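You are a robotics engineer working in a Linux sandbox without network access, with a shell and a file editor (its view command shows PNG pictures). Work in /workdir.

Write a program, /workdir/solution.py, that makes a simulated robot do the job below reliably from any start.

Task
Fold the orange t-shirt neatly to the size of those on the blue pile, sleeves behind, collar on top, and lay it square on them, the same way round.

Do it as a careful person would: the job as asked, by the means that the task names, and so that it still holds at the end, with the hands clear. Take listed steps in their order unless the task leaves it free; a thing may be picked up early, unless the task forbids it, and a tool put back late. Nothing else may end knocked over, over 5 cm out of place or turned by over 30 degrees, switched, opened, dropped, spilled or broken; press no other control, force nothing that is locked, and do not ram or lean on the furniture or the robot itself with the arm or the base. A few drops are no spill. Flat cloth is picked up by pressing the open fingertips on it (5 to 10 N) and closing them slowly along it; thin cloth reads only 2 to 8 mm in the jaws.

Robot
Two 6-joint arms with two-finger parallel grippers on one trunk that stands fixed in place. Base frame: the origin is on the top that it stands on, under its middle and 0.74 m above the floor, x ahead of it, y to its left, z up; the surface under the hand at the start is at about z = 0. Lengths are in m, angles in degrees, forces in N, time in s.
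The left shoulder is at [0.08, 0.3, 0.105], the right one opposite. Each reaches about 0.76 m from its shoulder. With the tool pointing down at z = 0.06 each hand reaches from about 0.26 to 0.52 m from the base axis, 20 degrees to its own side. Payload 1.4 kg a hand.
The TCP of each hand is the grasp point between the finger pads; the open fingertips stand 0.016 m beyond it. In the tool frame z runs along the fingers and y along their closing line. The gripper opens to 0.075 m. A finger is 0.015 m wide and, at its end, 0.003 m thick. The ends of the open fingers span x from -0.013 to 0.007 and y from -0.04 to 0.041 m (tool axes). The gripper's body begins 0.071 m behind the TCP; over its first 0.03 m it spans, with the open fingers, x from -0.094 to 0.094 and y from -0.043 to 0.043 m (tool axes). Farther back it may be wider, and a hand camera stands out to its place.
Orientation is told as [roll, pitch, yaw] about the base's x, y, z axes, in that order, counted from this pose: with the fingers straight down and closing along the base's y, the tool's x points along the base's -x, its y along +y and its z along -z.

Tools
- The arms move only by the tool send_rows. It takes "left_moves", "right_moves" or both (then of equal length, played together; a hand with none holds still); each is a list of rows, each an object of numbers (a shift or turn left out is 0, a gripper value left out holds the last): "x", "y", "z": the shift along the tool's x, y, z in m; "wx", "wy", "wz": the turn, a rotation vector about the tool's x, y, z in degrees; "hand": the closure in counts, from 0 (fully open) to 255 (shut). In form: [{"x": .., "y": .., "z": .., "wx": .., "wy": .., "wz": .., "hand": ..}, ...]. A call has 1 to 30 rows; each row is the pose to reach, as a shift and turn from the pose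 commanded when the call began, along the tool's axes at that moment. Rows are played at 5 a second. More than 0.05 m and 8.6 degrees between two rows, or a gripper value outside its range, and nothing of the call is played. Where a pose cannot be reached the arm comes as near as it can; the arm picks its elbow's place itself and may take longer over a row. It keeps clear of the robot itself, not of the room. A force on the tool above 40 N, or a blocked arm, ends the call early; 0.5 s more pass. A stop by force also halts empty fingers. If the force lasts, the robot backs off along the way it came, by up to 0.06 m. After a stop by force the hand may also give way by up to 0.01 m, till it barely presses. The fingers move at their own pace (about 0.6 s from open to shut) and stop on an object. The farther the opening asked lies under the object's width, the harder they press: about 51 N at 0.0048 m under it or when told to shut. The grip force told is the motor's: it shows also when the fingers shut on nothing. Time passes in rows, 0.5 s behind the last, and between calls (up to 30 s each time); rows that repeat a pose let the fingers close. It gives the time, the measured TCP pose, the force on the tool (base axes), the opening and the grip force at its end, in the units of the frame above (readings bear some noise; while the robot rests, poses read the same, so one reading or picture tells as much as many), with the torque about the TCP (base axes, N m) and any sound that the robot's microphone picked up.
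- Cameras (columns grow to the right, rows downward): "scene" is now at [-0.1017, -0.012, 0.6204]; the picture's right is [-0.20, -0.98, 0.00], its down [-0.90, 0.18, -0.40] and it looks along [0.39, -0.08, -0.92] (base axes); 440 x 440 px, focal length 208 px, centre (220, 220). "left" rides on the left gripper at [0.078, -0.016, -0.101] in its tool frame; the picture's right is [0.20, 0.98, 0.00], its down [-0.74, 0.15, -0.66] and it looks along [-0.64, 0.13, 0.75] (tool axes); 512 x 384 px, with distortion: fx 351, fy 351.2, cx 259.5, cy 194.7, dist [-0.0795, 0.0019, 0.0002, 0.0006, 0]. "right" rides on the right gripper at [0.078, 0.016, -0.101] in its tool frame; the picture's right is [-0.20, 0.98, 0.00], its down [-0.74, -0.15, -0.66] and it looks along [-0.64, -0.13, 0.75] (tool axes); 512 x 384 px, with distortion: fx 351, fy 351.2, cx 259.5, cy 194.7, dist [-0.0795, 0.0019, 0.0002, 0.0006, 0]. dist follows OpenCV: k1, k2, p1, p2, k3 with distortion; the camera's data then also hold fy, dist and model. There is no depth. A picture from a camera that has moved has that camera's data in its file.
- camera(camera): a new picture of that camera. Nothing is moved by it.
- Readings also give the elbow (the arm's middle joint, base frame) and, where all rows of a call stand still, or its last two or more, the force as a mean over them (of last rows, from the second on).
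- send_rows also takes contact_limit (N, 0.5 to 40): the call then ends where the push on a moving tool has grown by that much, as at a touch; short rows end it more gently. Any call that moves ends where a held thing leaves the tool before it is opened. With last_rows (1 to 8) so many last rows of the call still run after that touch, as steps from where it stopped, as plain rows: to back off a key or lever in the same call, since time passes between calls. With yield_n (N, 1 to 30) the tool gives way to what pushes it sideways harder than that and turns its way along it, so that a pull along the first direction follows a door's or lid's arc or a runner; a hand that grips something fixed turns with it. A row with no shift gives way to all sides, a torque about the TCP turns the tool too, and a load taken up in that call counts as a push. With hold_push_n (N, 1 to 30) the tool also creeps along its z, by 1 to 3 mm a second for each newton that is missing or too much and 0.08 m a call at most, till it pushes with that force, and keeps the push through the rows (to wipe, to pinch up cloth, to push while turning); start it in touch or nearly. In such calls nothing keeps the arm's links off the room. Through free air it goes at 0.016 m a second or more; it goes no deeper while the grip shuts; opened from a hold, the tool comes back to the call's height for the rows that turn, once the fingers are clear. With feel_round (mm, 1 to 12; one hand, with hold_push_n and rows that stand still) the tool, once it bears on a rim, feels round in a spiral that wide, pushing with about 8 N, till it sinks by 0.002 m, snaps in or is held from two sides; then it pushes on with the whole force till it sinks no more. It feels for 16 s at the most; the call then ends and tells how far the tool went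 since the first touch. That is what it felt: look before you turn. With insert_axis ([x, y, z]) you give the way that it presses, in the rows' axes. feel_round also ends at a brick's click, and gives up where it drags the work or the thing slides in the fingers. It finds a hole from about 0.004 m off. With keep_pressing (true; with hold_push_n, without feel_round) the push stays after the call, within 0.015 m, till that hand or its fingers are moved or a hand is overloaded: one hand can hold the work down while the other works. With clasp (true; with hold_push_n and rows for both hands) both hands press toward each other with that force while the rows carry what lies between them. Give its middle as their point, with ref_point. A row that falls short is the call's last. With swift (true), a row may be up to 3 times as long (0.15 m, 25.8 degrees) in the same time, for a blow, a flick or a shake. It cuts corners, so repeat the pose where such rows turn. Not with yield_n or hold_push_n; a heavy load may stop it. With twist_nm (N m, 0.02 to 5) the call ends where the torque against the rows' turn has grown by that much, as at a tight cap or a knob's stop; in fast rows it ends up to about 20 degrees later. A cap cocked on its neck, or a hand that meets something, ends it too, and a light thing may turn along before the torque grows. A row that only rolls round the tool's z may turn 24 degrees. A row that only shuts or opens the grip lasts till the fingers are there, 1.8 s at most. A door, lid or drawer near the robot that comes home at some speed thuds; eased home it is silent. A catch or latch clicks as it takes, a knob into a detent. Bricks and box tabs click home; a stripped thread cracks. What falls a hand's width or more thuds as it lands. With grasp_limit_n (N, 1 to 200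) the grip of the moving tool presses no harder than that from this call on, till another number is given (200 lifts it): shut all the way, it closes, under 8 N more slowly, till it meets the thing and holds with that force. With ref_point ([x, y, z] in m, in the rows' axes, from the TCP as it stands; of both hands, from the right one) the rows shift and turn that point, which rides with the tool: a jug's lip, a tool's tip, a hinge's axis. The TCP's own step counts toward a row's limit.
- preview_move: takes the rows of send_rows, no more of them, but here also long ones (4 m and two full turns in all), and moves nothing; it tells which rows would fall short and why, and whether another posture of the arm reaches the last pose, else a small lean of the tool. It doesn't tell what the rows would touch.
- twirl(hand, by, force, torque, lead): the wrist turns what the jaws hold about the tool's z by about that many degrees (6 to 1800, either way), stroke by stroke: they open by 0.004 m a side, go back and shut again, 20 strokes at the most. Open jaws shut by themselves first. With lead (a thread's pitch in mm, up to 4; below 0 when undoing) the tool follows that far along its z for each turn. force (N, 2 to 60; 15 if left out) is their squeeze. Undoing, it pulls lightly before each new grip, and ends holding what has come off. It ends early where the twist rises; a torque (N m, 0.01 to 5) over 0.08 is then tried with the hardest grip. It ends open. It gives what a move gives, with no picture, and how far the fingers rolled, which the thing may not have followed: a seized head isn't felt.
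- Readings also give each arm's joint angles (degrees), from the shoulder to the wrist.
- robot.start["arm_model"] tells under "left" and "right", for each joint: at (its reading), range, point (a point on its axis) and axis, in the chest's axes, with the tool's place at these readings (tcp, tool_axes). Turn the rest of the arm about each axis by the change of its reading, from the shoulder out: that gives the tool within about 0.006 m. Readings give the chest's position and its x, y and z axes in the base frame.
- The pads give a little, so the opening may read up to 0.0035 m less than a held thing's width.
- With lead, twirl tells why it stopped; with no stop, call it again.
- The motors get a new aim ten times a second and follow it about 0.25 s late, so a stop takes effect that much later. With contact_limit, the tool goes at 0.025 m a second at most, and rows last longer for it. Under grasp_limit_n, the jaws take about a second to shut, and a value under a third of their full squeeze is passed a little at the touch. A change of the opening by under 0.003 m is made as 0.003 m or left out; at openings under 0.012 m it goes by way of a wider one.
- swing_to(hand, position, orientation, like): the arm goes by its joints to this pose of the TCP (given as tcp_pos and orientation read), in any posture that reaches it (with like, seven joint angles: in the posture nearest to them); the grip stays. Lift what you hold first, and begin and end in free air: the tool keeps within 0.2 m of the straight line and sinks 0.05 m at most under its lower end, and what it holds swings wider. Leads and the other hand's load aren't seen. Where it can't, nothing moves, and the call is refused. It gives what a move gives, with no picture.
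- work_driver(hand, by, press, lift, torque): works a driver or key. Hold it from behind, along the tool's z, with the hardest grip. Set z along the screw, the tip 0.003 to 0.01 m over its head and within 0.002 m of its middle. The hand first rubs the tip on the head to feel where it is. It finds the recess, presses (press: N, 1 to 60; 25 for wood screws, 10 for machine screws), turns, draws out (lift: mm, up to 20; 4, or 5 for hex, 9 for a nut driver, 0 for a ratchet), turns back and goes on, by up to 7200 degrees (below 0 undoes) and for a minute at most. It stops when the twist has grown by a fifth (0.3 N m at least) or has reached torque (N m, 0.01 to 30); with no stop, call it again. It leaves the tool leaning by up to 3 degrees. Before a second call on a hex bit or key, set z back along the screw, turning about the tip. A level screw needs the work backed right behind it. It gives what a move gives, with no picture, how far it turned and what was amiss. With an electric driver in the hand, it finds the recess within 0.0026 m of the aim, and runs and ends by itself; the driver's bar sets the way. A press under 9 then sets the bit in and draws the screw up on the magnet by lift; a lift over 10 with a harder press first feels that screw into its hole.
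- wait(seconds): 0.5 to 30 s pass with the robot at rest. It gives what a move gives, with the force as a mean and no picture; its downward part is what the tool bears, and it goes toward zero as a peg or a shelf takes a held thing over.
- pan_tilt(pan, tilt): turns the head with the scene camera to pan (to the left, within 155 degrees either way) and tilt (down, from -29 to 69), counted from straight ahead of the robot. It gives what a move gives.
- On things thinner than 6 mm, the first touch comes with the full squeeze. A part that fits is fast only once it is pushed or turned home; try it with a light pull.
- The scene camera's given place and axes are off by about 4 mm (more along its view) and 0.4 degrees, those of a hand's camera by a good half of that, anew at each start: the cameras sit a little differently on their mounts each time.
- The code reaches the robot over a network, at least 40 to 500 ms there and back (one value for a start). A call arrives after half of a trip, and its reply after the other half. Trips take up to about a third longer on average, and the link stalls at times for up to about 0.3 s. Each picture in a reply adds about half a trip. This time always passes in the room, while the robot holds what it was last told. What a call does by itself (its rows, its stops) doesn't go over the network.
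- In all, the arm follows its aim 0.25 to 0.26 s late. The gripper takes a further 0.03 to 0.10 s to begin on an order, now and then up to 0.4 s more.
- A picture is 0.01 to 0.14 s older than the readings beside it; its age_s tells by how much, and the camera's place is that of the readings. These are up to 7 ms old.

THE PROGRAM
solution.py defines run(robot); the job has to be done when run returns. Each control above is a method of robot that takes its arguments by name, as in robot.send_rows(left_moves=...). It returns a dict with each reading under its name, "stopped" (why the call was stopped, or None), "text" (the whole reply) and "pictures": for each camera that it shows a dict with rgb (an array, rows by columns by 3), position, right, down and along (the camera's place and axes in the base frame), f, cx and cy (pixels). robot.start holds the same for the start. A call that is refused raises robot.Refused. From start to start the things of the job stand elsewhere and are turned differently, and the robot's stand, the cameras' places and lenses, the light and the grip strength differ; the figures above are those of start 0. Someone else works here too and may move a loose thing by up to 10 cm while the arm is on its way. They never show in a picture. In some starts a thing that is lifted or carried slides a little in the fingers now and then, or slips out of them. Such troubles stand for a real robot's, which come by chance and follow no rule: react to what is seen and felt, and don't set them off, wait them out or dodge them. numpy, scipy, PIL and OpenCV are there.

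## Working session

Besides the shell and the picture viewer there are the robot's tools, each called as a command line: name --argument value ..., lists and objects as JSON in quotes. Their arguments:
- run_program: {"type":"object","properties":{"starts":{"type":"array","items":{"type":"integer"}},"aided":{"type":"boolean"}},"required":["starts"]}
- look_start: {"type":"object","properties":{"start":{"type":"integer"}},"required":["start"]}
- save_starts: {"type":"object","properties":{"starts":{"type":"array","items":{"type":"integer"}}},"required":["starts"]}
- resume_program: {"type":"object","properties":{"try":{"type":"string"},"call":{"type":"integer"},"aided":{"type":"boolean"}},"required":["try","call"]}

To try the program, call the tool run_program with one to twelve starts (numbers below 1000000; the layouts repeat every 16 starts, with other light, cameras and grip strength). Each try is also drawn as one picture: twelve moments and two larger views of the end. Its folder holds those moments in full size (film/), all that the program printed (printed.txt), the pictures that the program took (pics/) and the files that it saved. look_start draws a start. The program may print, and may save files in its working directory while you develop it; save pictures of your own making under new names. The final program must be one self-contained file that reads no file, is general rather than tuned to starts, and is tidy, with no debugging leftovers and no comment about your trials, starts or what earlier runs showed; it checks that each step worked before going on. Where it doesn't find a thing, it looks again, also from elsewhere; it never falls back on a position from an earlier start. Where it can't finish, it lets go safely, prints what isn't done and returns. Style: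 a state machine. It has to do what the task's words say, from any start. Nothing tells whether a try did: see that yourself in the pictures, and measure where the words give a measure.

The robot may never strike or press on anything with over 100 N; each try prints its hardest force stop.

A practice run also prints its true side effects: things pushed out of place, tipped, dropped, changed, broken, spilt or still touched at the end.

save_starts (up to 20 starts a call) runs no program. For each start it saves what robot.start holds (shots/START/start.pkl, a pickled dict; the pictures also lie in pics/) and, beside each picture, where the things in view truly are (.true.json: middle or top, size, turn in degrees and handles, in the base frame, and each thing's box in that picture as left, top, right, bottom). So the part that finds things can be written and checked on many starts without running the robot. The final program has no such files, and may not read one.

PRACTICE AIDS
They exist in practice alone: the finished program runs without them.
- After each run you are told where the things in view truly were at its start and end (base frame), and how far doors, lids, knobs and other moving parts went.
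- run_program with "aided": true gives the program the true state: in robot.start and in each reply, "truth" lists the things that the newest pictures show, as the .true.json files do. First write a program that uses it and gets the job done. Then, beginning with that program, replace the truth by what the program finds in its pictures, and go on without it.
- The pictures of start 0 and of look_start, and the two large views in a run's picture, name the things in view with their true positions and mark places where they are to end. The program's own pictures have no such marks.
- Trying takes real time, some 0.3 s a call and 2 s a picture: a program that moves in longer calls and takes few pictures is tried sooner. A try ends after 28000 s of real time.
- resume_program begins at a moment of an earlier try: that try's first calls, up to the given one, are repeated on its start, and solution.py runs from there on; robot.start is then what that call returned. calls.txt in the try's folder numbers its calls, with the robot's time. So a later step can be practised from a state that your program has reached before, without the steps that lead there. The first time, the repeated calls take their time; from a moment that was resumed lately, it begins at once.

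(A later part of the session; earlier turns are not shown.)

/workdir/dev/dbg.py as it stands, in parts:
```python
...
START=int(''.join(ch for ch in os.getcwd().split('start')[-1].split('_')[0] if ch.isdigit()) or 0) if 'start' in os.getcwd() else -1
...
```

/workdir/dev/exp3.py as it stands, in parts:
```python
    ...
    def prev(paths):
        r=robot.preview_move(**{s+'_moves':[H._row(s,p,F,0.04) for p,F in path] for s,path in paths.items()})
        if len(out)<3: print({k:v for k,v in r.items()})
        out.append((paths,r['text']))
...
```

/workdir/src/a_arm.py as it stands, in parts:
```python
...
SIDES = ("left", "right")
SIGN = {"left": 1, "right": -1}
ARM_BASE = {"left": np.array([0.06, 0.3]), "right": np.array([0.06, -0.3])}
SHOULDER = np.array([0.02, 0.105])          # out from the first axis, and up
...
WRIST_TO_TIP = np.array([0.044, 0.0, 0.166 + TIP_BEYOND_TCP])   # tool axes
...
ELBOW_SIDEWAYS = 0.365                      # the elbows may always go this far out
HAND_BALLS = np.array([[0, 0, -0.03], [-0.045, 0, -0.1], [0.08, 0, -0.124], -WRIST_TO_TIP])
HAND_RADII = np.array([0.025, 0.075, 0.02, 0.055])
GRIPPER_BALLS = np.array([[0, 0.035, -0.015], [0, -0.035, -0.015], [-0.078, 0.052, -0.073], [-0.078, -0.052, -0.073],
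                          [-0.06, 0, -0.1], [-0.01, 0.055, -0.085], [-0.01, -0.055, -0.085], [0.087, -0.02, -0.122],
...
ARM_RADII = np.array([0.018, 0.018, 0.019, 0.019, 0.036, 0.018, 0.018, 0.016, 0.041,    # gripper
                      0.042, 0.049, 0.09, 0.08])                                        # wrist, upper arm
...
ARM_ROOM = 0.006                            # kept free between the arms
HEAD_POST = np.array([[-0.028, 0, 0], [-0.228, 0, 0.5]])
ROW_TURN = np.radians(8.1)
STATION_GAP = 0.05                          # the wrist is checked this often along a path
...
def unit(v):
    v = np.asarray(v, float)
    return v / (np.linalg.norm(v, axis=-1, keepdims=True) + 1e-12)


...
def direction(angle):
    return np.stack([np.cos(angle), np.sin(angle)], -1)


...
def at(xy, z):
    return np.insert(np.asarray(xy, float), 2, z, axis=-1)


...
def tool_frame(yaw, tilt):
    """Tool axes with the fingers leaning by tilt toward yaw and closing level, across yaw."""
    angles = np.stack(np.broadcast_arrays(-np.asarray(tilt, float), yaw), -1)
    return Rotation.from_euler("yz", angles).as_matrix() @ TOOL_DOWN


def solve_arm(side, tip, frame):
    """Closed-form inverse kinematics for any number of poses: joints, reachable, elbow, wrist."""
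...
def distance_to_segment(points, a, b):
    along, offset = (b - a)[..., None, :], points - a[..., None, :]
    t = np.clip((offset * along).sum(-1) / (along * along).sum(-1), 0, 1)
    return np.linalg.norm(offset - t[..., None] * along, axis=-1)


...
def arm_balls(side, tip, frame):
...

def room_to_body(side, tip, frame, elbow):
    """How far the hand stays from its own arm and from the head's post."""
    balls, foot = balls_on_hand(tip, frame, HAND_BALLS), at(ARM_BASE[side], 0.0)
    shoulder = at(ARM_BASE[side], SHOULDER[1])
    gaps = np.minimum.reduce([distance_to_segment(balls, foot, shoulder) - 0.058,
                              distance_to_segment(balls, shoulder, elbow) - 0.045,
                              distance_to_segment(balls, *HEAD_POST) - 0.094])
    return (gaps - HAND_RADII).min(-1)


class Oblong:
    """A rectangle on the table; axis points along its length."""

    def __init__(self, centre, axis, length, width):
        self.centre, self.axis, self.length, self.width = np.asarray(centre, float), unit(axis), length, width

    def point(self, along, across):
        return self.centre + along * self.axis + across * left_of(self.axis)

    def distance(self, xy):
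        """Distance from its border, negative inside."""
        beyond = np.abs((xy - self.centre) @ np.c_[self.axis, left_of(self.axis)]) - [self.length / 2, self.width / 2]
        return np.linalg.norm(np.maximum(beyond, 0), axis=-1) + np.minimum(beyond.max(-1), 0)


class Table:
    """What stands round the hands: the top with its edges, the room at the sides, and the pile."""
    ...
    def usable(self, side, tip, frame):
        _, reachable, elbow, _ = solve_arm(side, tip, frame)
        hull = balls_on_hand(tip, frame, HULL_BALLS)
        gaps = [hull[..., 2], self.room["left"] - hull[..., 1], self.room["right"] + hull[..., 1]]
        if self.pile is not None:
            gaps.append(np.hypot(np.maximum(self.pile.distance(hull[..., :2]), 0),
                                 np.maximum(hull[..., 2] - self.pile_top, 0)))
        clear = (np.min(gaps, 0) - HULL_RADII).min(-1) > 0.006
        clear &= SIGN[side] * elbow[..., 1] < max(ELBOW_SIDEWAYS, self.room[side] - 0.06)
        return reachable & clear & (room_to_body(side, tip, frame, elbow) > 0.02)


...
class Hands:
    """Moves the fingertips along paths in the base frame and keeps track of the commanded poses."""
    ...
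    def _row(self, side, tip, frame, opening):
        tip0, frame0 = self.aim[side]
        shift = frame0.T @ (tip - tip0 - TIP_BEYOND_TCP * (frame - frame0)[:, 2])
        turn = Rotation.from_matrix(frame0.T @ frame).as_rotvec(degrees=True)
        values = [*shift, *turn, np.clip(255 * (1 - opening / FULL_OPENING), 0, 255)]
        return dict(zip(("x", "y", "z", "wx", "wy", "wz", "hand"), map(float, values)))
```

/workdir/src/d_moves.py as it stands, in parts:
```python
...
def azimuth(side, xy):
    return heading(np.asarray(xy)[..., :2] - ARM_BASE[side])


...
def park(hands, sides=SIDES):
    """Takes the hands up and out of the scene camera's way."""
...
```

```bash
cd /workdir && for f in dev/end0.py dev/e2.py dev/e3.py dev/dbg.py dev/cap.py dev/mk.sh dev/last.sh dev/dig.sh dev/sheet.py dev/show.py dev/pick.py dev/fk.py dev/fake.py dev/dry.py; do echo "=== $f"; cat $f; done
```

```text
=== dev/end0.py
TIME_CAP=1e9
def begin(robot):
    robot=Spy(robot); job=Job(robot); view=job.look(); return robot,job,job.hands,view
def shoulder_grips(job,view,toward,left_on_left):
    patch=orange_patch(view); strip=enclosing_oblong(MAP_XY[patch][::3],toward)
    job.robot.note('strip',strip.centre,np.degrees(heading(strip.axis)),strip.length,strip.width)
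    grips={}
    for side in SIDES:
        k=SIGN[side]*(1 if left_on_left else -1)
        grips[side]=Grip(strip.point(strip.length/2-0.047,k*(strip.width/2-0.024)),-direction(heading(strip.axis)+k*np.radians(20)),opening=0.046,slack=15)
    save_top(job.robot,view,'strip',[g.spot for g in grips.values()])
    return strip,grips,patch
def peek(hands,side,target,dist=0.3,elev=45,shoot=True):
    az=azimuth(side,target); look=at(np.cos(np.radians(elev))*direction(az),-np.sin(np.radians(elev)))
    tip,frame=wrist_pose(side,np.array(target)-(dist-0.14)*look+[0,0,0.04],np.radians(-elev-35))
    hands.follow({side:[(tip,frame,FULL_OPENING)]},0.12,swift=True)
    if shoot: hands.picture(side)
def rigid(hands,sides):
    """returns path maker: moves the held points as one body; pose = (middle, z, turn)"""
    tips={s:hands.tip(s)[:2] for s in sides}; mid=np.mean(list(tips.values()),0); F={s:hands.aim[s][1] for s in sides}
    def paths(poses,spread=0.003):
        return {s:[(at(m+(turned([0,0,1],t)@at((tips[s]-mid)+spread*unit(tips[s]-mid),0))[:2],z),turned([0,0,1],t)@F[s],None) for m,z,t in poses] for s in sides}
    return mid,paths
def comb(hands,sides,way):
    hands.follow({s:[(hands.tip(s)+at(way*q,z),None,o) for q,z,o in ((0,0,0.),(0,0,0.025),(0,0,0.025),(0.012,0.002,0.025),(0.025,0.012,0.025),(0.035,0.05,0.025),(0.035,0.08,0.025))] for s in sides})
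def packet_of(job,toward,h=0.012):
    job.look(); view=top_view(job.picture,h); patch=orange_patch(view); p=enclosing_oblong(MAP_XY[patch][::3],toward)
    job.robot.note('packet',p.centre.round(3),np.degrees(heading(p.axis)).round(),'%.3f x %.3f fill %.2f'%(p.length,p.width,patch.sum()*CELL**2/p.length/p.width))
    save_top(job.robot,view,'packet',[],[[p.point(a*p.length/2,b*p.width/2) for a,b in ((1,1),(1,-1),(-1,-1),(-1,1),(1,1))]])
    return p,patch
=== dev/e2.py
def run(robot):
    robot,job,hands,view=begin(robot)
    try:
        strip,grips,patch=shoulder_grips(job,view,[-0.4,-1],False); a=strip.axis; D=0.12
        goals={s:g.spot-(strip.length-0.047-0.032-D)*a for s,g in grips.items()}
        choose_frames(hands,grips,goals); robot.note(goals, 'hem', strip.point(-strip.length/2+D,0))
        goals=sight_goals(hands,grips,goals,-a,patch)
        pinch(hands,grips,patch)
        fold_back(hands,goals,-a)
        p,_=packet_of(job,a)
        peek(hands,'right',at(p.centre,0.02),0.3,40); park(hands)
    except Exception as e:
        robot.note('EXC',traceback.format_exc()); print('EXC',e)
=== dev/e3.py
def run(robot):
    robot,job,hands,view=begin(robot)
    try:
        pile=job.table.pile; e=-pile.axis; O=pile.point(pile.length/2,0); te=heading(e)
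        p,patch=packet_of(job,[-0.4,-1]); a=p.axis; th=heading(a)
        grips={'right':Grip(p.point(p.length/2-0.04,0),-a,opening=0.055,slack=10)}
        choose_frames(hands,grips,{'right':O+0.2*e},te-th)
        pinch(hands,grips,patch)
        m,paths=rigid(hands,['right']); A=O+0.065*e; t1=np.radians(-50); d=direction(t1)
        def go(pts): hands.follow(paths([(q,z,t-th) for q,z,t in pts]),0.03); hands.picture('left' if pts[0][1]>0.05 else 'scene')
        go([(m,0.04,th),(A-0.27*d,0.04,(th+t1)/2),(A-0.17*d,0.09,t1)])
        peek(hands,'left',np.array([0.38,-0.12,0.03]),0.42,30)
        go([(A-0.02*d,0.095,t1)])
        go([(A+0.04*d,0.075,t1),(A+0.135*d,0.07,t1)])
        go([(A+0.135*direction(t),0.07,t) for t in np.linspace(t1,te,4)[1:]]+[(A+0.135*e,0.06,te)])
        let_go(hands,['right'])
        packet_of(job,e,0.055)
    except Exception as e:
        robot.note('EXC',traceback.format_exc()); print('EXC',e)
=== dev/dbg.py
import os,time,pickle,warnings,traceback,json
warnings.simplefilter('ignore')
START=int(''.join(ch for ch in os.getcwd().split('start')[-1].split('_')[0] if ch.isdigit()) or 0) if 'start' in os.getcwd() else -1
class Spy:
    def __init__(s,r): s.r=r; s.start=r.start; s.n=0; s.log=open('log.txt','w'); s.truth=r.start.get('truth'); s.t0=time.time(); s.clock=0
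    def note(s,*a): print('#%d t%.0f'%(s.n,s.clock),*a,file=s.log,flush=True)
    def __getattr__(s,name):
        def f(**k):
            s.n+=1
            try: r=getattr(s.r,name)(**k)
            except Exception as e:
                print(s.n,name,'REFUSED',e,file=s.log,flush=True); raise
            s.clock=r.get('clock',s.clock)
            if r.get('truth') is not None: s.truth=r['truth']
            msg=''
            if 'left_tcp_pos' in r:
                for h in ('left','right'):
                    if h+'_moves' in k or k.get('hand')==h: msg+=' %s %s F%s w%.4f g%.0f'%(h[0].upper(),r[h+'_tcp_pos'],r[h+'_ft_force'],r[h+'_gripper_width'],r[h+'_grip_force'])
                if name=='send_rows': msg+=' n=%d'%len(k.get('left_moves') or k.get('right_moves'))
            if r.get('stopped'): msg+=' STOP '+str(r['stopped'])
            if name=='send_rows':
                extra=[l for l in r['text'].split('\n') if not l.startswith(('left_','right_','chest','clock','head pan','left joints allow','right joints allow'))]
                if extra: msg+=' | '+' | '.join(extra)
            if name=='camera':
                pickle.dump({'pic':r['pictures'][k['camera']],'truth':r.get('truth')},open('cam%03d.pkl'%s.n,'wb'))
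                msg+=' '+k['camera']
                for t in r.get('truth') or []:
                    if 'orange' in t['name']: msg+=' oc %s neck %s open %s top %s'%(t.get('own_corners'),t.get('neck'),t.get('lies_open'),t.get('top_z'))
            print('  %d %s t%.1f w%.0f%s'%(s.n,name,s.clock,time.time()-s.t0,msg),file=s.log,flush=True)
            return r
        return f
    def tee(s):
        t=[x for x in s.truth or [] if 'orange' in x['name']]
        return t[0] if t else None
def save_top(spy,view,tag,pts=(),lines=(),truth=True):
    im=np.ascontiguousarray(view[...,::-1]).copy()
    t=spy.tee() if truth else None
    if t and 'own_corners' in t:
        for p,c,l in zip(t['own_corners']+[t['neck']],[(0,255,0)]*2+[(255,255,0)]*2+[(255,0,255)],'01234'):
            cv2.circle(im,tuple(int(v) for v in to_cell(np.array(p[:2]))),3,c,-1)
    for p in pts: cv2.drawMarker(im,tuple(int(v) for v in to_cell(np.array(p[:2]))),(0,0,255),cv2.MARKER_CROSS,9,1)
    for l in lines: cv2.polylines(im,[to_cell(np.array(l)[:,:2]).round().astype(np.int32)],False,(255,255,255),1)
    cv2.imwrite('t%03d_%s.jpg'%(spy.n,tag),im[50:410,50:550],[cv2.IMWRITE_JPEG_QUALITY,92])
=== dev/cap.py
TIME_CAP=210
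=== dev/mk.sh
#!/bin/bash
cd /workdir; cat src/*.py dev/dbg.py "$@" > solution.py; python3 -c "import ast;ast.parse(open('solution.py').read())"; date
=== dev/last.sh
#!/bin/bash
# last.sh height items... : log digest and pictures of the newest run ('all' = every picture)
cd /workdir; d=$(ls -d runs/* | tail -1); echo $d $(tail -n 1 $d/calls.txt | cut -c1-30)
grep -E "^#|STOP|REFUSED|\| [a-z]|Trouble" $d/log.txt | sed 's/F\[[^]]*\]//g' | cut -c1-260
grep -E "g[1-9]" $d/log.txt | sed -E 's/^ *([0-9]+) .* t[0-9.]+ w[0-9]+/\1/; s/F?\[[^]]*\]//g; s/ +/ /g' | tr '\n' ';' | cut -c1-700; echo
h=$1; shift; f=$(ls $d/cam*.pkl | sed 's/.*cam0*\([0-9]*\).pkl/\1/'); items=""
for n in $f; do if grep -q "^  $((n-1)) send_rows.*L \[0.29.*R \[0.29" $d/log.txt; then items="$items z$n"; else items="$items $n"; fi; done
rm -f /tmp/a.png; python3 dev/show.py $(pwd)/$d $h ${@:-$items}
=== dev/dig.sh
#!/bin/bash
# dig.sh RUN START [from] : log digest
grep -hE "^#|STOP" /workdir/runs/$1_*start$2/log.txt | sed -E 's/np.float[0-9]+//g; s/([0-9]\.[0-9]{4})[0-9]+/\1/g' | grep -v "STATE assess\|holds {}\|corners" | awk -v f=${3:-0} -v t=${4:-9999} '{n=$1; sub("#","",n); if (n+0>=f && n+0<=t) print}' | cut -c1-230
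=== dev/sheet.py
import sys,glob,cv2,numpy as np,re
# sheet.py RUN pattern width starts... : one row per start
run,pat,w=sys.argv[1],sys.argv[2],int(sys.argv[3]); starts=sys.argv[4:] or sorted((d.split('start')[-1] for d in glob.glob(f'/workdir/runs/{run}_*')),key=int)
cols=1760//w; cells=[]
for s in starts:
    fs=[f for f in sorted(glob.glob(f'/workdir/runs/{run}_*start{s}/t*.jpg')) if re.search(pat,f.split('/')[-1])]
    row=[]
    for f in fs:
        im=cv2.imread(f); h=int(w*0.72); k=min(w/im.shape[1],h/im.shape[0]); im=cv2.resize(im,None,fx=k,fy=k,interpolation=cv2.INTER_AREA if k<1 else cv2.INTER_CUBIC)[:h,:w]
        c=np.zeros((h,w,3),np.uint8); c[:im.shape[0],:im.shape[1]]=im
        t=f's{s} '+f.split('/')[-1][1:-4]; cv2.putText(c,t,(2,12),0,0.45,(0,0,0),3); cv2.putText(c,t,(2,12),0,0.45,(0,255,255),1); row.append(c)
    cells.append(row)
n=max(map(len,cells)); blank=np.zeros((int(w*0.72),w,3),np.uint8)
if n<=cols//2 or n==1:
    flat=[c for r in cells for c in r+[blank]*(n-len(r))]; cols=cols//n*n
else:
    cols=min(cols,n); flat=[c for r in cells for c in r+[blank]*(-len(r)%cols)]
flat+=[blank]*(-len(flat)%cols)
cv2.imwrite('/tmp/a.png',np.vstack([np.hstack(flat[i:i+cols]) for i in range(0,len(flat),cols)]))
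=== dev/show.py
# show.py RUN_DIR items: cam numbers; 'zN' gives a top zoom
import sys,pickle
sys.path.insert(0,'/workdir/dev')
from zoom import *
import glob
d=glob.glob('/workdir/runs/'+sys.argv[1]+'*')[0] if not sys.argv[1].startswith('/') else sys.argv[1]
ims=[]; H=int(sys.argv[2])
for a in sys.argv[3:]:
    if a[0]=='z': im=zoom(f'{d}/cam{int(a[1:]):03d}.pkl',X=(0.07,0.62),Y=(-0.45,0.42))
    else:
        p=pickle.load(open(f'{d}/cam{int(a):03d}.pkl','rb'))['pic']; im=p['rgb'][...,::-1]
        if 'dist' in p: im=im[::-1,::-1]
    k=H/im.shape[0]; im=cv2.resize(im,None,fx=k,fy=k,interpolation=cv2.INTER_AREA if k<1 else cv2.INTER_CUBIC); cv2.putText(im,a,(3,14),0,0.5,(0,255,255),1); ims.append(im)
rows=[[]]
for im in ims:
    if sum(i.shape[1] for i in rows[-1])+im.shape[1]>1800: rows.append([])
    rows[-1].append(im)
rows=[np.hstack(r) for r in rows]; w=max(r.shape[1] for r in rows)
cv2.imwrite('/tmp/a.png',np.vstack([np.pad(r,((0,0),(0,w-r.shape[1]),(0,0))) for r in rows]))
=== dev/pick.py
# pick.py RUN width s:n,n,n ... : chosen top views, larger
import sys,glob,cv2,numpy as np
run,w=sys.argv[1],int(sys.argv[2]); ims=[]
for a in sys.argv[3:]:
    s,ns=a.split(':')
    for n in ns.split(','):
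        for f in sorted(glob.glob(f'/workdir/runs/{run}_*start{s}/t{int(n):03d}*.jpg')):
            im=cv2.imread(f); k=w/im.shape[1]; im=cv2.resize(im,None,fx=k,fy=k,interpolation=cv2.INTER_AREA if k<1 else cv2.INTER_CUBIC)
            t=f's{s} '+f.split('/')[-1][1:-4]; cv2.putText(im,t,(2,12),0,0.45,(0,0,0),3); cv2.putText(im,t,(2,12),0,0.45,(0,255,255),1); ims.append(im)
c=1760//w; c=min(c,len(ims)); ims+=[ims[0]*0]*(-len(ims)%c)
cv2.imwrite('/tmp/a.png',np.vstack([np.hstack(ims[i:i+c]) for i in range(0,len(ims),c)]))
=== dev/fk.py
# fk.py LAYOUT pic.pkl... : dry run of solution.py on replayed scene pictures
import sys,os
sys.path.insert(0,'/workdir/dev')
from fake import *
st=int(sys.argv[1]); pics=[os.path.abspath(p) for p in sys.argv[2:]]
os.makedirs(f'/tmp/fk_start{st}',exist_ok=True); os.chdir(f'/tmp/fk_start{st}'); os.system('rm -f *')
g={'__name__':'sol'}; exec(compile(open('/workdir/solution.py').read(),'solution.py','exec'),g); g['sighted']=lambda h,s,spot,*a:spot
f=Fake(st,pics); g['run'](f); print('clock',round(f.r['clock'])); os.system("grep -E '^#|Error|File|Trouble' log.txt | cut -c1-250")
=== dev/fake.py
# dry run of solution.py against a robot that only follows rows and replays one picture
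import sys,os,pickle,numpy as np,runpy
from scipy.spatial.transform import Rotation as Rot
class Fake:
    class Refused(Exception): pass
    def __init__(s,st,pics=None):
        s.start=pickle.load(open(f'/workdir/shots/{st}/start.pkl','rb')); s.r={k:v for k,v in s.start.items() if k!='pictures'}; s.r['text']=''; s.pics=pics
    def pan_tilt(s,**k): return dict(s.r)
    def wait(s,**k): return dict(s.r)
    def swing_to(s,hand,position,orientation): s.r[hand+'_tcp_pos']=position; s.r[hand+'_orientation']=orientation; return dict(s.r)
    def camera(s,camera):
        if s.pics and camera=='scene':
            d=pickle.load(open(s.pics.pop(0) if len(s.pics)>1 else s.pics[0],'rb')); return {'pictures':{camera:d['pic']},'truth':d['truth'],'stopped':None}
        return {'pictures':{camera:s.start['pictures'][camera]},'stopped':None}
    def send_rows(s,swift=False,**k):
        R0=np.diag([-1.,1,-1]); sc=3 if swift else 1
        for h in ('left','right'):
            rows=k.get(h+'_moves')
            if not rows: continue
            assert len(rows)<=30
            lp=np.zeros(3); lr=Rot.identity()
            for r in rows:
                p=np.array([r[a] for a in 'xyz']); w=Rot.from_rotvec([r['w'+a] for a in 'xyz'],degrees=True)
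                assert np.linalg.norm(p-lp)<=0.05*sc and np.degrees((w*lr.inv()).magnitude())<=8.6*sc,(p-lp,np.degrees((w*lr.inv()).magnitude()))
                lp,lr=p,w
            R=Rot.from_euler('xyz',s.r[h+'_orientation'],degrees=True).as_matrix()@R0
            s.r[h+'_tcp_pos']=list((np.array(s.r[h+'_tcp_pos'])+R@lp).round(5)); s.r[h+'_orientation']=list(Rot.from_matrix(R@lr.as_matrix()@R0).as_euler('xyz',degrees=True))
            s.r[h+'_tcp_pos']=[float(v) for v in s.r[h+'_tcp_pos']]
            s.r[h+'_gripper_width']=max(0.003,0.075*(1-rows[-1]['hand']/255)); s.r[h+'_grip_force']=50; n=len(rows)
        s.r['clock']+=0.2*n+0.7
        return dict(s.r)
if __name__=='__main__':
    for st in sys.argv[1:]:
        os.makedirs(f'/tmp/fk_start{st}',exist_ok=True); os.chdir(f'/tmp/fk_start{st}')
        f=Fake(int(st)); runpy.run_path('/workdir/solution.py')['run'](f); print(st,'clock',round(f.r['clock']))
=== dev/dry.py
# dry run with an ideal shirt: checks that every planned move is within reach
import sys,os
sys.path.insert(0,'/workdir/dev')
from fake import Fake
exec(open('/workdir/dev/ld.py').read()); exec(open('/workdir/dev/dbg.py').read())
TIME_CAP=600
aim_by_sight=lambda *a:None
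real_look=Job.look; real_lay=Held.lay_down; real_fold=fold_over
W={}
def draw(P,up):
    v=np.full(MAP_SHAPE+(3,),170,np.uint8); v[filled(P)]=(200,90,40)
    if up is not None: v[filled(up)]=(230,230,230)
    return v
def look(self):
    v=real_look(self); W['job']=self
    return W.get('view',v)
PRINT=np.array([[-.02,.12],[.02,.12],[.02,.15],[-.02,.15]])
def lay(self,l,d):
    real_lay(self,l,d); J=W['job']; st=sys._getframe(1).f_code.co_name
    O=SHIRT_OUTLINE
    if st=='spread': hold=HANDLES[list(HOLDS[W['h']])]
    elif st=='turn_over': hold=HANDLES[list(HOLDS[J.take.hold])]
    else: hold=J.planner.fold_hold; O=O.copy(); O[:,0]=J.planner.first_side*np.minimum(O[:,0]*J.planner.first_side,0.095)
    P,up=as_held(hold,O); W['view']=draw(l.place(P),l.place(as_held(hold,PRINT)[0]) if up else None); W['l']=l
def taut(self,station,step):
    if len(self.sides)==2:
        self.span=W.get('span',0.42) if step>0.03 else self.span+0.01; self.go([station])
Held.pull_taut=taut
Held.lay_down=lay; Job.look=look
def fold(h,i,r):
    real_fold(h,i,r); J=W['job']; O=SHIRT_OUTLINE.copy(); O[:,0]=O[:,0].clip(-.0925,.0925); W['view']=draw(W['l'].place(as_held(J.planner.fold_hold,O)[0]),None)
fold_over=fold
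for a in sys.argv[1:]:
    st,h=(a.split(':')+['0'])[:2]; W.clear(); W["span"]=[0.25,0.34,0.45,0.5][(int(st)+int(h))%4]; W['h']=int(h)
    os.makedirs(f'/tmp/fk_start{st}',exist_ok=True); os.chdir(f'/tmp/fk_start{st}'); os.system('rm -f *.jpg *.pkl')
    f=Fake(int(st)); t0=time.process_time(); run(f)
    print(a,'clock',round(f.r['clock']),'cpu %.0f'%(time.process_time()-t0),' '.join(l.split()[-1][:6] for l in open('log.txt') if 'STATE' in l and 'assess' not in l),flush=True)
```

```bash
cd /workdir && ls runs | head -12; ls runs/008*/ | head -20; cat dev/fitcol3.py; cat dev/ld.py; grep -l preview_move dev/*.py; grep -h "would meet" runs/*/log.txt | sed -E 's/.*\((row [0-9]+: )?//' | sed -E 's/short by.*//' | sort | uniq -c
```

```text
002_start1
003_start5
004_start15
004_start5
004_start7
004_start9
005_start0
005_start1
005_start11
005_start13
005_start14
005_start15
runs/008_start0/:
calls.txt
film
film.png
pics
prev.pkl
printed.txt
solution.py

runs/008_start1/:
calls.txt
film
film.png
pics
prev.pkl
printed.txt
solution.py

runs/008_start2/:
calls.txt
import pickle,sys,numpy as np
exec(open('/workdir/src/a_arm.py').read())
D,P,F,y,short=pickle.load(open('/tmp/col.pkl','rb'))
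# boundary samples
P={s:P[s].copy() for s in SIDES}
for i,d in enumerate(D):
    if d[3]: m=d[0]; P[m][i]+=unit(d[1][m][1][0]-d[1][m][2][0])*d[2]
def frames(s):
    j,ok,elbow,wrist=solve_arm(s,P[s],F[s]); n=len(j); mir=np.diag([1,1 if s=='left' else -1,1.])
    def R(p): return Rotation.from_euler('ZY',np.c_[j[:,0],-p]).as_matrix()@mir
    up=np.pi/2-j[:,1]; fo=up-j[:,2]; pi=fo-j[:,3]
    return [(P[s],F[s]@mir),(wrist,R(pi)),(elbow,R(fo)),(elbow,R(up))]
FR={s:frames(s) for s in SIDES}
def model(link,X):
    B={s:np.stack([FR[s][l][0]+FR[s][l][1]@x[:3] for l,x in zip(link,X)],1) for s in SIDES}
    d=B['left'][:,:,None]-B['right'][:,None]; n=np.linalg.norm(d,axis=-1); g=n-X[:,3][:,None]-X[:,3]
    k=g.reshape(len(g),-1).argmin(1); a,b=np.unravel_index(k,g.shape[1:]); i=np.arange(len(g))
    u=d[i,a,b]/n[i,a,b][:,None]; J=np.zeros((len(g),len(X),4)); link=np.array(link)
    for s,idx,sg in (('left',a,1),('right',b,-1)):
        Rs=np.stack([FR[s][l][1] for l in range(4)],1)[i,link[idx]]
        np.add.at(J,(i,idx),np.c_[sg*np.einsum('nij,ni->nj',Rs,u),-np.ones(len(g))])
    return g[i,a,b],J.reshape(len(g),-1),a,b
def fit(link,X,it=60):
    for t in range(it):
        g,J,a,b=model(link,X); act=(y==1)|(g<0); w=np.where(act,1/np.sqrt(1+(g/0.004)**2),0)*np.where((y==1)&(g>0),2,1)
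        H=J.T@(J*w[:,None])+np.eye(J.shape[1])*3; X=X-0.8*np.linalg.solve(H,J.T@(w*g)).reshape(X.shape)
    g,J,a,b=model(link,X); act=(y==1)|(g<0)
    return X,np.sum(np.sqrt(0.002**2+g[act]**2)),g,a,b
link=[0,0,0,0,0,0,1,2,2,2,3,3]
X=np.array([[0,0,-.03,.025],[0.02,0,-.1,.05],[-.03,0,-.1,.05],[.08,-0.016,-.124,.03],[0,0,-.15,.04],[-.044,0,-.182,.04],[-.05,0,0,.04],[.2,0,.06,.04],[.13,0,.06,.04],[.06,0,.06,.04],[0,0,0,.05],[-.1,0,0,.05]])
X,c,g,a,b=fit(link,X); print(c)
rng=np.random.default_rng(0)
for t in range(int(sys.argv[1])):
    l2=list(link); X2=X.copy()
    if len(l2)<17 and t%2==0:
        k=rng.integers(len(l2)); l2.append(l2[k]); X2=np.r_[X2,[X2[k]+np.r_[rng.normal(0,0.03,3),-0.015]]]
    else:
        k=rng.integers(len(l2)); m=rng.integers(len(l2)); l2[k]=l2[m]; X2[k]=X2[m]+np.r_[rng.normal(0,0.035,3),-0.015]
    X2,c2,g2,a2,b2=fit(l2,X2,14)
    if c2<c*(0.97 if len(l2)>len(link) else 0.995): link,X,c,g,a,b=l2,X2,c2,g2,a2,b2
X,c,g,a,b=fit(link,X); print(c)
for k in np.argsort(link,kind='stable'): print(link[k],X[k].round(3),((a==k)|(b==k))[y==1].sum())
print('boundary gap pct',np.percentile(g[y==1],[1,5,25,50,75,95,99,100]).round(4),'free neg',np.percentile(g[y==0],[0,0.5,1,2]).round(4))
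pickle.dump((link,X),open('/tmp/colfit.pkl','wb'))
import pickle,glob,json,sys,time
for f in sorted(glob.glob('/workdir/src/*.py')): exec(compile(open(f).read(),f,'exec'))
def shot(k):
    s=pickle.load(open(f'/workdir/shots/{k}/start.pkl','rb'))
    t=json.load(open(glob.glob(f'/workdir/shots/{k}/**/*scene*.true.json',recursive=True)[0]))
    return s,(t if isinstance(t,list) else t.get('things',t))
def grid(ims,cols,out='/tmp/a.png'):
    ims=list(ims); ims+=[ims[0]*0]*(-len(ims)%cols)
    cv2.imwrite(out,np.vstack([np.hstack(ims[i:i+cols]) for i in range(0,len(ims),cols)]))
def label(im,t,y=12):
    cv2.putText(im,t,(2,y),0,0.42,(0,0,0),3); cv2.putText(im,t,(2,y),0,0.42,(0,255,255),1)
def poly(im,P,c=(255,255,255),closed=True): cv2.polylines(im,[(to_cell(np.array(P)[:,:2])*8).round().astype(np.int32)],closed,c,1,cv2.LINE_AA,3)
dev/exp25.py
dev/exp3.py
      1 right hand): the arm was blocked; the commanded pose is now the measured one
      3 the arm would meet the other arm; 
      6 the arm would meet the robot's body; 
```

```bash
cd /workdir && tail -45 runs/008_start0/solution.py | cut -c1-220; python3 -c "
import pickle
d=pickle.load(open('runs/008_start0/prev.pkl','rb')); print(len(d)); print(d[0][-1] if isinstance(d[0],(list,tuple)) else d[0])
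import collections,re
c=collections.Counter()
for x in d:
    t=[y for y in x if isinstance(y,str)][-1]; c[re.sub(r'[0-9.]+','N',t)[:260]]+=1
for k,v in c.most_common(6): print(v,k)
"; grep -h -B1 "robot's body" runs/*/log.txt | cut -c1-200 | grep body
```

```text
    A=rng.uniform([0.1,-0.4],[0.6,0.4],(n,2)); th=rng.uniform(-np.pi,np.pi,n); B=A+L*direction(th).T
    cl=np.min([sample(free,A+(B-A)*t) for t in np.linspace(0,1,7)],0)
    rB=np.linalg.norm(B-ARM_BASE[side],axis=1); rA=np.linalg.norm(A-ARM_BASE[side],axis=1)
    rA2=np.minimum(*[np.linalg.norm(A-ARM_BASE[s],axis=1) for s in SIDES])
    cost=-np.minimum(cl,0.1)*5+3*np.maximum(0,rB-0.42)+5*np.maximum(0,0.2-rB)+3*np.maximum(0,rA2-0.42)+5*np.maximum(0,0.2-rA2)+np.maximum(0,rA-0.5)+3*np.maximum(0,0.25-rA)
    i=cost.argmin(); return A[i],B[i]
def hang_and_lay(H,side,free):
    A,B=plan_line(free,side)
    out=A-ARM_BASE[side]; top=ARM_BASE[side]+unit(out)*np.clip(np.linalg.norm(out),0.28,0.45)
    p=H.tip(side)
    H.follow({side:[(at(p,0.12),None,None)]})
    if H.width(side)<0.0005: H.robot.note('EMPTY')
    F=radial(side,top,105)
    H.follow({side:[(at(top,0.64),F,None)]},step=0.07,swift=True)
    H.follow({side:[(at(top,z),F,None) for z in (0.52,0.64,0.52,0.64,0.64,0.64)]},step=0.14,swift=True)
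    H.robot.camera(camera='scene')
    H.follow({side:[(at(top+(B-top)*0.1,0.5),radial(side,top,90),None),(at(top+(B-top)*0.8,0.1),radial(side,B,15),None),(at(B,0.02),radial(side,B,0),None)]},step=0.06,swift=True)
    H.follow({side:[(at(B,0.02),None,0.05),(at(B,0.02),None,0.05),(at(B,0.03),None,0.05),(at(B,0.12),None,0.05)]})
    return A,B
def run(robot):
    H=Hands(robot); rng=np.random.default_rng(START); out=[]
    for s in SIDES: H.swing(s,*PARK[s])
    t0=time.time()
    def prev(paths):
        r=robot.preview_move(**{s+'_moves':[H._row(s,p,F,0.04) for p,F in path] for s,path in paths.items()})
        if len(out)<3: print({k:v for k,v in r.items()})
        out.append((paths,r['text']))
    while time.time()-t0<200 and len(out)<600:
        if START%2==0:
            s=SIDES[rng.integers(2)]
            az=rng.uniform(-0.7,1.9)*(-1 if s=='left' else 1); r=rng.uniform(0.08,0.3); z=rng.choice([0.,0.,0.05,0.12])
            p=at(ARM_BASE[s]+r*direction(az),z); F=tool_frame(az+rng.uniform(-2,2),np.radians(rng.uniform(-30,35)))
            p0=at(ARM_BASE[s]+0.32*direction(az*0.6),0.08); F0=tool_frame(az*0.6,0.1)
            p1=at(ARM_BASE[s]+0.32*direction(az),z)
            if not (solve_arm(s,p,F)[1] and solve_arm(s,p1,F)[1]): continue
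            prev({s:[(p0,F0),(p1,F),(p,F)]})
        else:
            c=rng.uniform([0.18,-0.2],[0.5,0.2]); u=direction(np.pi/2+rng.uniform(-1.7,1.7)); d=rng.uniform(0.08,0.3); z=rng.choice([0.,0.,0.1])
            paths={}
            for s,k in zip(SIDES,(1,-1)):
                p=at(c+k*u*d/2,z); az=heading(p[:2]-ARM_BASE[s]); F=tool_frame(az+rng.uniform(-1.8,1.8),np.radians(rng.uniform(-15,40)))
                p1=p+at(k*u*0.05,0)+[0,k*0.07,0]
                if solve_arm(s,p,F)[1] and solve_arm(s,p1,F)[1] and min(np.linalg.norm(q[:2]-ARM_BASE[s]) for q in (p,p1))>0.24: paths[s]=[(p1,F),(p,F)]
            if len(paths)==2: prev(paths)
    pickle.dump(out,open('prev.pkl','wb')); print(len(out))
600
right hand would fall short: row 2, 3 (row 2: the arm would meet the robot's body; short by 0.015 m and 1.0 degrees; another posture of the arm reaches the last pose)
430 every row is in reach
16 left hand would fall short: row N, N (row N: the arm would meet the robot's body; short by N m and N degrees; no clear posture reaches the last pose from here)
14 right hand would fall short: row N (row N: the arm would meet the robot's body; short by N m and N degrees; no clear posture reaches the last pose from here; it does with the tool turned by [-N, N, N] degrees about the base axes)
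13 left hand would fall short: row N (row N: the arm would meet the robot's body; short by N m and N degrees; no clear posture reaches the last pose from here; it does with the tool turned by [-N, N, N] degrees about the base axes)
12 right hand would fall short: row N, N (row N: the arm would meet the robot's body; short by N m and N degrees; no clear posture reaches the last pose from here)
12 left hand would fall short: row N (row N: the arm would meet the robot's body; short by N m and N degrees; no clear posture reaches the last pose from here)
```

```bash
cd /workdir && cat > dev/probe.py <<'EOF'
TIME_CAP=1e9
def run(robot):
    table=Table(); table.room=dict.fromkeys(SIDES,0.7); H=Hands(robot,table); rng=np.random.default_rng(START); out=[]
    park(H)
    t0=time.time()
    while time.time()-t0<230 and len(out)<750:
        s=SIDES[rng.integers(2)]; z=rng.choice([0.,0.,0.04,0.1,0.16])
        if rng.random()<0.55:
            az=rng.uniform(-0.7,1.9)*-SIGN[s]; p=at(ARM_BASE[s]+rng.uniform(0.09,0.2)*direction(az),z); p1=at(ARM_BASE[s]+0.3*direction(az),z)
        else:
            p=at([rng.uniform(0.02,0.15),rng.uniform(-0.12,0.16)*SIGN[s]],z); p1=p+[0.16,0,0]; az=azimuth(s,p)
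        F=tool_frame(az+rng.uniform(-2.0,2.0),np.radians(rng.uniform(-35,35)))
        p0=at(ARM_BASE[s]+0.32*direction(az*0.5),0.12); F0=tool_frame(az*0.5,0.1)
        if not (solve_arm(s,p,F)[1] and solve_arm(s,p1,F)[1]): continue
        g=room_to_body(s,p,F,solve_arm(s,p,F)[2])
        if g>0.045 or g<-0.03: continue
        path=[(p0,F0),(p1,F),(p,F)]
        try: r=robot.preview_move(**{s+'_moves':[H._row(s,q,G,0.04) for q,G in path]})
        except robot.Refused as e: continue
        out.append(({s:path},r['text']))
    pickle.dump(out,open('prev.pkl','wb')); print(len(out))
EOF
dev/mk.sh dev/probe.py; cat > dev/body.py <<'EOF'
import pickle,glob,re,sys,numpy as np
exec(open('/workdir/src/a_arm.py').read())
D=[]
for f in glob.glob('/workdir/runs/*/prev.pkl'):
    for paths,t in pickle.load(open(f,'rb')):
        if len(paths)!=1: continue
        (s,path),=paths.items(); p,F=path[2]
        if 'every row' in t: D.append((s,p,F,0))
        else:
            m=re.match(r'\w+ hand would fall short: row 3 \(row 3: the arm would meet the robot.s body; short by ([0-9.]+) m and ([0-9.]+)',t)
            if m: D.append((s,p+unit(path[1][0]-p)*float(m[1]),F,1))
M=np.diag([1,-1,1.])
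P=np.array([d[1] if d[0]=='left' else M@d[1] for d in D]); F=np.array([d[2] if d[0]=='left' else M@d[2]@M for d in D]); y=np.array([d[3] for d in D])
j,ok,elbow,wrist=solve_arm('left',P,F)
if __name__=='__main__':
    g=room_to_body('left',P,F,elbow); print(len(y),y.sum()); print('boundary',np.percentile(g[y==1],[0,5,25,50,75,90,95,99,100]).round(3),'free',np.percentile(g[y==0],[0,1,5,25]).round(3))
EOF
python3 dev/body.py
```

```text
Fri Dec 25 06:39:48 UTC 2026Traceback (most recent call last):
  File "/workdir/dev/body.py", line 5, in <module>
    for paths,t in pickle.load(open(f,'rb')):
        ^^^^^^^
ValueError: too many values to unpack (expected 2)
```

run_program --starts '[0,2,4,6]' --aided true

```text
start 0: the program ran to its end; ended at 104 s after 753 calls; force stops 0; side effects: none; picture: runs/073_start0/film.png
truly, at the start (base frame, m): orange t-shirt middle [0.203, -0.054, 0.028], its own corners (two of the hem, then the upper outer ends) [[0.143, -0.027, 0.002], [0.159, -0.118, 0.002], [0.186, -0.149, 0.001], [0.17, 0.034, 0.001]], the middle of its top edge [0.299, -0.088, 0.002], 20% lying open; folded blue t-shirt middle [0.266, 0.238, 0.031], turned -60.0 degrees; folded blue t-shirt middle [0.272, 0.243, 0.01], turned -62.0 degrees
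truly, at the end (base frame, m): orange t-shirt middle [0.203, -0.054, 0.028], its own corners (two of the hem, then the upper outer ends) [[0.143, -0.027, 0.002], [0.159, -0.118, 0.002], [0.186, -0.149, 0.001], [0.17, 0.034, 0.001]], the middle of its top edge [0.299, -0.088, 0.002], 20% lying open; folded blue t-shirt middle [0.266, 0.238, 0.031], turned -60.0 degrees; folded blue t-shirt middle [0.272, 0.243, 0.01], turned -62.0 degrees
750

start 2: the program ran to its end; ended at 217 s after 753 calls; force stops 0; side effects: none; picture: runs/073_start2/film.png
truly, at the start (base frame, m): orange t-shirt middle [0.31, 0.121, 0.028], its own corners (two of the hem, then the upper outer ends) [[0.375, 0.123, 0.002], [0.321, 0.198, 0.002], [0.284, 0.214, 0.001], [0.377, 0.056, 0.001]], the middle of its top edge [0.208, 0.11, 0.002], 20% lying open; folded blue t-shirt middle [0.365, -0.209, 0.031], turned 78.0 degrees; folded blue t-shirt middle [0.356, -0.207, 0.01], turned 75.0 degrees
truly, at the end (base frame, m): orange t-shirt middle [0.31, 0.121, 0.028], its own corners (two of the hem, then the upper outer ends) [[0.375, 0.123, 0.002], [0.321, 0.198, 0.002], [0.284, 0.214, 0.001], [0.377, 0.056, 0.001]], the middle of its top edge [0.208, 0.11, 0.002], 20% lying open; folded blue t-shirt middle [0.365, -0.209, 0.031], turned 78.0 degrees; folded blue t-shirt middle [0.356, -0.207, 0.01], turned 75.0 degrees
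750

start 4: the program ran to its end; ended at 205 s after 753 calls; force stops 0; side effects: none; picture: runs/073_start4/film.png
truly, at the start (base frame, m): orange t-shirt middle [0.183, -0.14, 0.028], its own corners (two of the hem, then the upper outer ends) [[0.125, -0.11, 0.002], [0.136, -0.202, 0.002], [0.161, -0.234, 0.001], [0.156, -0.051, 0.001]], the middle of its top edge [0.277, -0.18, 0.002], 20% lying open; folded blue t-shirt middle [0.247, 0.321, 0.031], turned -88.0 degrees; folded blue t-shirt middle [0.257, 0.325, 0.01], turned -91.0 degrees
truly, at the end (base frame, m): orange t-shirt middle [0.183, -0.14, 0.028], its own corners (two of the hem, then the upper outer ends) [[0.125, -0.11, 0.002], [0.136, -0.202, 0.002], [0.161, -0.234, 0.001], [0.156, -0.051, 0.001]], the middle of its top edge [0.277, -0.18, 0.002], 20% lying open; folded blue t-shirt middle [0.247, 0.321, 0.031], turned -88.0 degrees; folded blue t-shirt middle [0.257, 0.325, 0.01], turned -91.0 degrees
750

start 6: the program ran to its end; ended at 223 s after 753 calls; force stops 0; side effects: none; picture: runs/073_start6/film.png
truly, at the start (base frame, m): orange t-shirt middle [0.305, 0.12, 0.028], its own corners (two of the hem, then the upper outer ends) [[0.37, 0.119, 0.002], [0.321, 0.196, 0.002], [0.284, 0.215, 0.001], [0.368, 0.052, 0.001]], the middle of its top edge [0.203, 0.116, 0.002], 20% lying open; folded blue t-shirt middle [0.347, -0.284, 0.031], turned 66.0 degrees; folded blue t-shirt middle [0.338, -0.289, 0.01], turned 64.0 degrees
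truly, at the end (base frame, m): orange t-shirt middle [0.305, 0.12, 0.028], its own corners (two of the hem, then the upper outer ends) [[0.37, 0.119, 0.002], [0.321, 0.196, 0.002], [0.284, 0.215, 0.001], [0.368, 0.052, 0.001]], the middle of its top edge [0.203, 0.116, 0.002], 20% lying open; folded blue t-shirt middle [0.347, -0.284, 0.031], turned 66.0 degrees; folded blue t-shirt middle [0.338, -0.289, 0.01], turned 64.0 degrees
750
```

```bash
cd /workdir && sed -i "s#runs/\*/prev.pkl#runs/0[07][83]_*/prev.pkl#; s/for paths,t in pickle.load(open(f,'rb')):/for paths,t in [x for x in pickle.load(open(f,'rb')) if len(x)==2]:/" dev/body.py && python3 dev/body.py && cat > dev/body2.py <<'EOF'
exec(open('/workdir/dev/body.py').read().split("if __name__")[0])
# fit: arm balls (gripper + wrist) against: base capsule, upper-arm capsule, head post capsule, extra balls
B=arm_balls('left',P,F)[:,:11]; R=ARM_RADII[:11]
def gaps(x):
    foot=np.array([x[0],0.3,0.]); sh=np.array([x[0],0.3,x[1]])
    shoulder=at(ARM_BASE['left'],SHOULDER[1])+0.02*at(direction(j[:,0]),0)
    G=[distance_to_segment(B,foot,sh)-x[2], distance_to_segment(B[:,:9],shoulder,elbow)-x[3], distance_to_segment(B,np.array([x[4],0,0]),np.array([x[5],0,0.5]))-x[6]]
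    G[1]=np.c_[G[1],np.ones((len(B),2))]
    return np.stack([(g-R).min(-1) for g in G],-1)
def loss(x):
    g=gaps(x).min(-1); act=(y==1)|(g<0); return np.sum(np.sqrt(0.002**2+g[act]**2)*np.where((y==1)&(g>0),2,1)[act])
x=np.array([0.06,0.105,0.058,0.045,-0.028,-0.228,0.094])
for k in range(3): x=optimize.minimize(loss,x,method='Nelder-Mead',options={'initial_simplex':x+0.01*np.vstack([np.zeros(len(x)),np.eye(len(x))]),'maxfev':900}).x
G=gaps(x); g=G.min(-1); print(x.round(3),loss(x))
for k in range(3):
    m=G.argmin(-1)==k
    print(k,(m&(y==1)).sum(),'boundary',np.percentile(g[m&(y==1)],[0,5,25,50,75,90,95,99,100]).round(3) if (m&(y==1)).any() else '','free',np.percentile(g[m&(y==0)],[0,1,5,25]).round(3))
for i in np.flatnonzero((y==1)&(g>0.015))[:25]: print(P[i].round(3),np.degrees(j[i]).round(),G[i].round(3),wrist[i].round(2))
EOF
python3 dev/body2.py
```

```text
3619 1020
boundary [-0.055 -0.014 -0.001  0.01   0.02   0.031  0.038  0.047  0.063] free [-0.03  -0.025 -0.01   0.012]
[-0.006 -0.001  0.14   0.045  0.024 -0.194  0.039] 10.358538430934985
0 353 boundary [-0.043 -0.018 -0.008 -0.001  0.004  0.007  0.01   0.012  0.013] free [-0.042 -0.024 -0.014  0.003]
1 389 boundary [-0.017 -0.007 -0.003 -0.001  0.001  0.003  0.005  0.006  0.01 ] free [-0.013 -0.007 -0.002  0.01 ]
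2 278 boundary [-0.023 -0.014 -0.005 -0.001  0.002  0.005  0.006  0.035  0.065] free [-0.019 -0.013 -0.005  0.008]
[ 0.128 -0.069  0.   ] [-92.  46.  72.  76.  15.  47.] [0.205 0.146 0.027] [ 0.05 -0.14  0.16]
[ 0.162 -0.105  0.   ] [-86.  47.  67.  73.  12.  60.] [0.242 0.178 0.065] [ 0.09 -0.15  0.17]
[ 0.101 -0.113  0.   ] [-81.  47.  63.  72.  -2. -30.] [0.232 0.166 0.033] [ 0.14 -0.15  0.18]
[ 0.096 -0.115  0.   ] [ -94.   43.   73.   76.   32. -111.] [0.224 0.178 0.029] [ 0.03 -0.13  0.18]
[ 0.115 -0.095  0.   ] [-88.  49.  62.  77.   5.  32.] [0.225 0.127 0.043] [ 0.08 -0.16  0.17]
[ 0.045 -0.101  0.   ] [-83.  44.  72.  71. -10. -54.] [0.221 0.186 0.026] [ 0.12 -0.14  0.17]
[ 0.187 -0.106  0.   ] [-88.  43.  79.  63.  24.  78.] [0.231 0.195 0.042] [ 0.07 -0.13  0.15]
[ 0.122 -0.071  0.   ] [-91.  48.  68.  79.  13.  41.] [0.207 0.132 0.028] [ 0.05 -0.14  0.16]
```

```bash
cd /workdir && cat > dev/body2.py <<'EOF'
exec(open('/workdir/dev/body.py').read().split("if __name__")[0])
B=arm_balls('left',P,F); R=ARM_RADII
B=np.concatenate([B[:,:11],((elbow+wrist)/2+[0,0,0.03])[:,None]],1); R=np.r_[R[:11],0.04]
sh=at(ARM_BASE['left'],SHOULDER[1])+0.02*at(direction(j[:,0]),0)
def gaps(x):
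    G=[distance_to_segment(B[:,:11],np.array([x[0],0.3-x[1],x[2]]),np.array([x[0],0.3+x[1],x[2]]))-x[3],
       distance_to_segment(B[:,:9],sh,elbow)-x[4], distance_to_segment(B,np.array([x[5],0,0]),np.array([x[6],0,0.5]))-x[7],
       distance_to_segment(B[:,:11],np.array([0.06,0.3,0]),np.array([0.06,0.3,0.105]))-x[8]]
    return np.stack([(g-R[:g.shape[1]]).min(-1) for g in G],-1)
def loss(x):
    g=gaps(x).min(-1); act=(y==1)|(g<0); return np.sum(np.sqrt(0.002**2+g[act]**2)*np.where((y==1)&(g>0),2,1)[act])
x=np.array([0.04,0.06,0.0,0.07,0.045,0.024,-0.194,0.039,0.05])
for k in range(4): x=optimize.minimize(loss,x,method='Nelder-Mead',options={'initial_simplex':x+0.01*np.vstack([np.zeros(len(x)),np.eye(len(x))]),'maxfev':900}).x
G=gaps(x); g=G.min(-1); print(x.round(3),loss(x))
for k in range(4):
    m=G.argmin(-1)==k
    if (m&(y==1)).any(): print(k,(m&(y==1)).sum(),'boundary',np.percentile(g[m&(y==1)],[0,5,25,50,75,90,95,99,100]).round(3),'free',np.percentile(g[m&(y==0)],[0,1,5,25]).round(3))
for i in np.flatnonzero((y==1)&(g>0.012))[:25]: print(P[i].round(3),np.degrees(j[i]).round(),G[i].round(3),wrist[i].round(2))
EOF
python3 dev/body2.py
```

```text
[ 0.049  0.06   0.016  0.064  0.046  0.024 -0.194  0.039  0.057] 8.566799143654531
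0 265 boundary [-0.025 -0.015 -0.006 -0.001  0.002  0.006  0.008  0.011  0.012] free [-0.024 -0.014 -0.007  0.006]
1 436 boundary [-0.017 -0.007 -0.004 -0.001  0.001  0.004  0.005  0.007  0.009] free [-0.014 -0.007 -0.003  0.01 ]
2 279 boundary [-0.023 -0.014 -0.005 -0.001  0.002  0.005  0.006  0.035  0.065] free [-0.019 -0.013 -0.005  0.008]
3 40 boundary [-0.013 -0.009 -0.004 -0.     0.002  0.004  0.007  0.009  0.01 ] free [-0.01  -0.008 -0.005  0.003]
[ 0.128 -0.069  0.   ] [-92.  46.  72.  76.  15.  47.] [0.209 0.145 0.027 0.269] [ 0.05 -0.14  0.16]
[ 0.162 -0.105  0.   ] [-86.  47.  67.  73.  12.  60.] [0.245 0.177 0.065 0.303] [ 0.09 -0.15  0.17]
[ 0.101 -0.113  0.   ] [-81.  47.  63.  72.  -2. -30.] [0.244 0.165 0.033 0.292] [ 0.14 -0.15  0.18]
[ 0.096 -0.115  0.   ] [ -94.   43.   73.   76.   32. -111.] [0.234 0.177 0.029 0.286] [ 0.03 -0.13  0.18]
[0.122 0.144 0.   ] [-85.  16. 123.  64.  10.  22.] [0.016 0.04  0.012 0.069] [0.08 0.03 0.14]
[ 0.115 -0.095  0.   ] [-88.  49.  62.  77.   5.  32.] [0.225 0.127 0.043 0.265] [ 0.08 -0.16  0.17]
[0.164 0.185 0.   ] [-60. -20. 146.  58.  23. -99.] [0.012 0.021 0.063 0.026] [0.14 0.16 0.18]
[ 0.045 -0.101  0.   ] [-83.  44.  72.  71. -10. -54.] [0.23  0.185 0.026 0.291] [ 0.12 -0.14  0.17]
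[ 0.187 -0.106  0.   ] [-88.  43.  79.  63.  24.  78.] [0.237 0.194 0.042 0.295] [ 0.07 -0.13  0.15]
[ 0.122 -0.071  0.   ] [-91.  48.  68.  79.  13.  41.] [0.212 0.132 0.028 0.265] [ 0.05 -0.14  0.16]
```

```bash
cd /workdir && python3 - <<'EOF'
import re
p='src/a_arm.py'; s=open(p).read()
s=s.replace('''HAND_BALLS = np.array([[0, 0, -0.03], [-0.045, 0, -0.1], [0.08, 0, -0.124], -WRIST_TO_TIP])
HAND_RADII = np.array([0.025, 0.075, 0.02, 0.055])
''','')
s=s.replace('''HEAD_POST = np.array([[-0.028, 0, 0], [-0.228, 0, 0.5]])
''','''HEAD_POST = np.array([[0.024, 0, 0], [-0.194, 0, 0.5]])
''')
a=s.index('def room_to_body'); b=s.index('class Oblong')
s=s[:a]+'''def room_to_body(side, balls):
    """How far the hand stays from its arm's foot, column and upper arm, and from the head's post."""
    foot, shoulder = at(ARM_BASE[side], 0.016), at(ARM_BASE[side], SHOULDER[1])
    hand, elbow = balls[..., :9, :], balls[..., 11, :]
    gaps = np.minimum.reduce([distance_to_segment(hand, foot + [-0.011, 0.06, 0], foot + [-0.011, -0.06, 0]) - 0.064,
                              distance_to_segment(hand, foot, shoulder) - 0.057,
                              distance_to_segment(hand, shoulder, elbow) - 0.052,
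                              distance_to_segment(hand, *HEAD_POST) - 0.039])
    wrist = distance_to_segment(balls[..., 9:11, :], *HEAD_POST) - 0.039
    return (np.concatenate([gaps, wrist], -1) - ARM_RADII[:11]).min(-1)


'''+s[b:]
s=s.replace("return reachable & clear & (room_to_body(side, tip, frame, elbow) > 0.02)","return reachable & clear & (room_to_body(side, arm_balls(side, tip, frame)) > 0.013)")
open(p,'w').write(s)
EOF
sed -i "s/g=room_to_body('left',P,F,elbow)/g=room_to_body('left',arm_balls('left',P,F))/" dev/body.py; python3 dev/body.py; sed -i 's/^aim_by_sight=.*/sighted=lambda h,s,spot,*a:spot/' dev/dry.py
```

```text
3619 1020
boundary [-0.025 -0.011 -0.002  0.002  0.006  0.009  0.01   0.013  0.065] free [-0.024 -0.01  -0.002  0.011]
```

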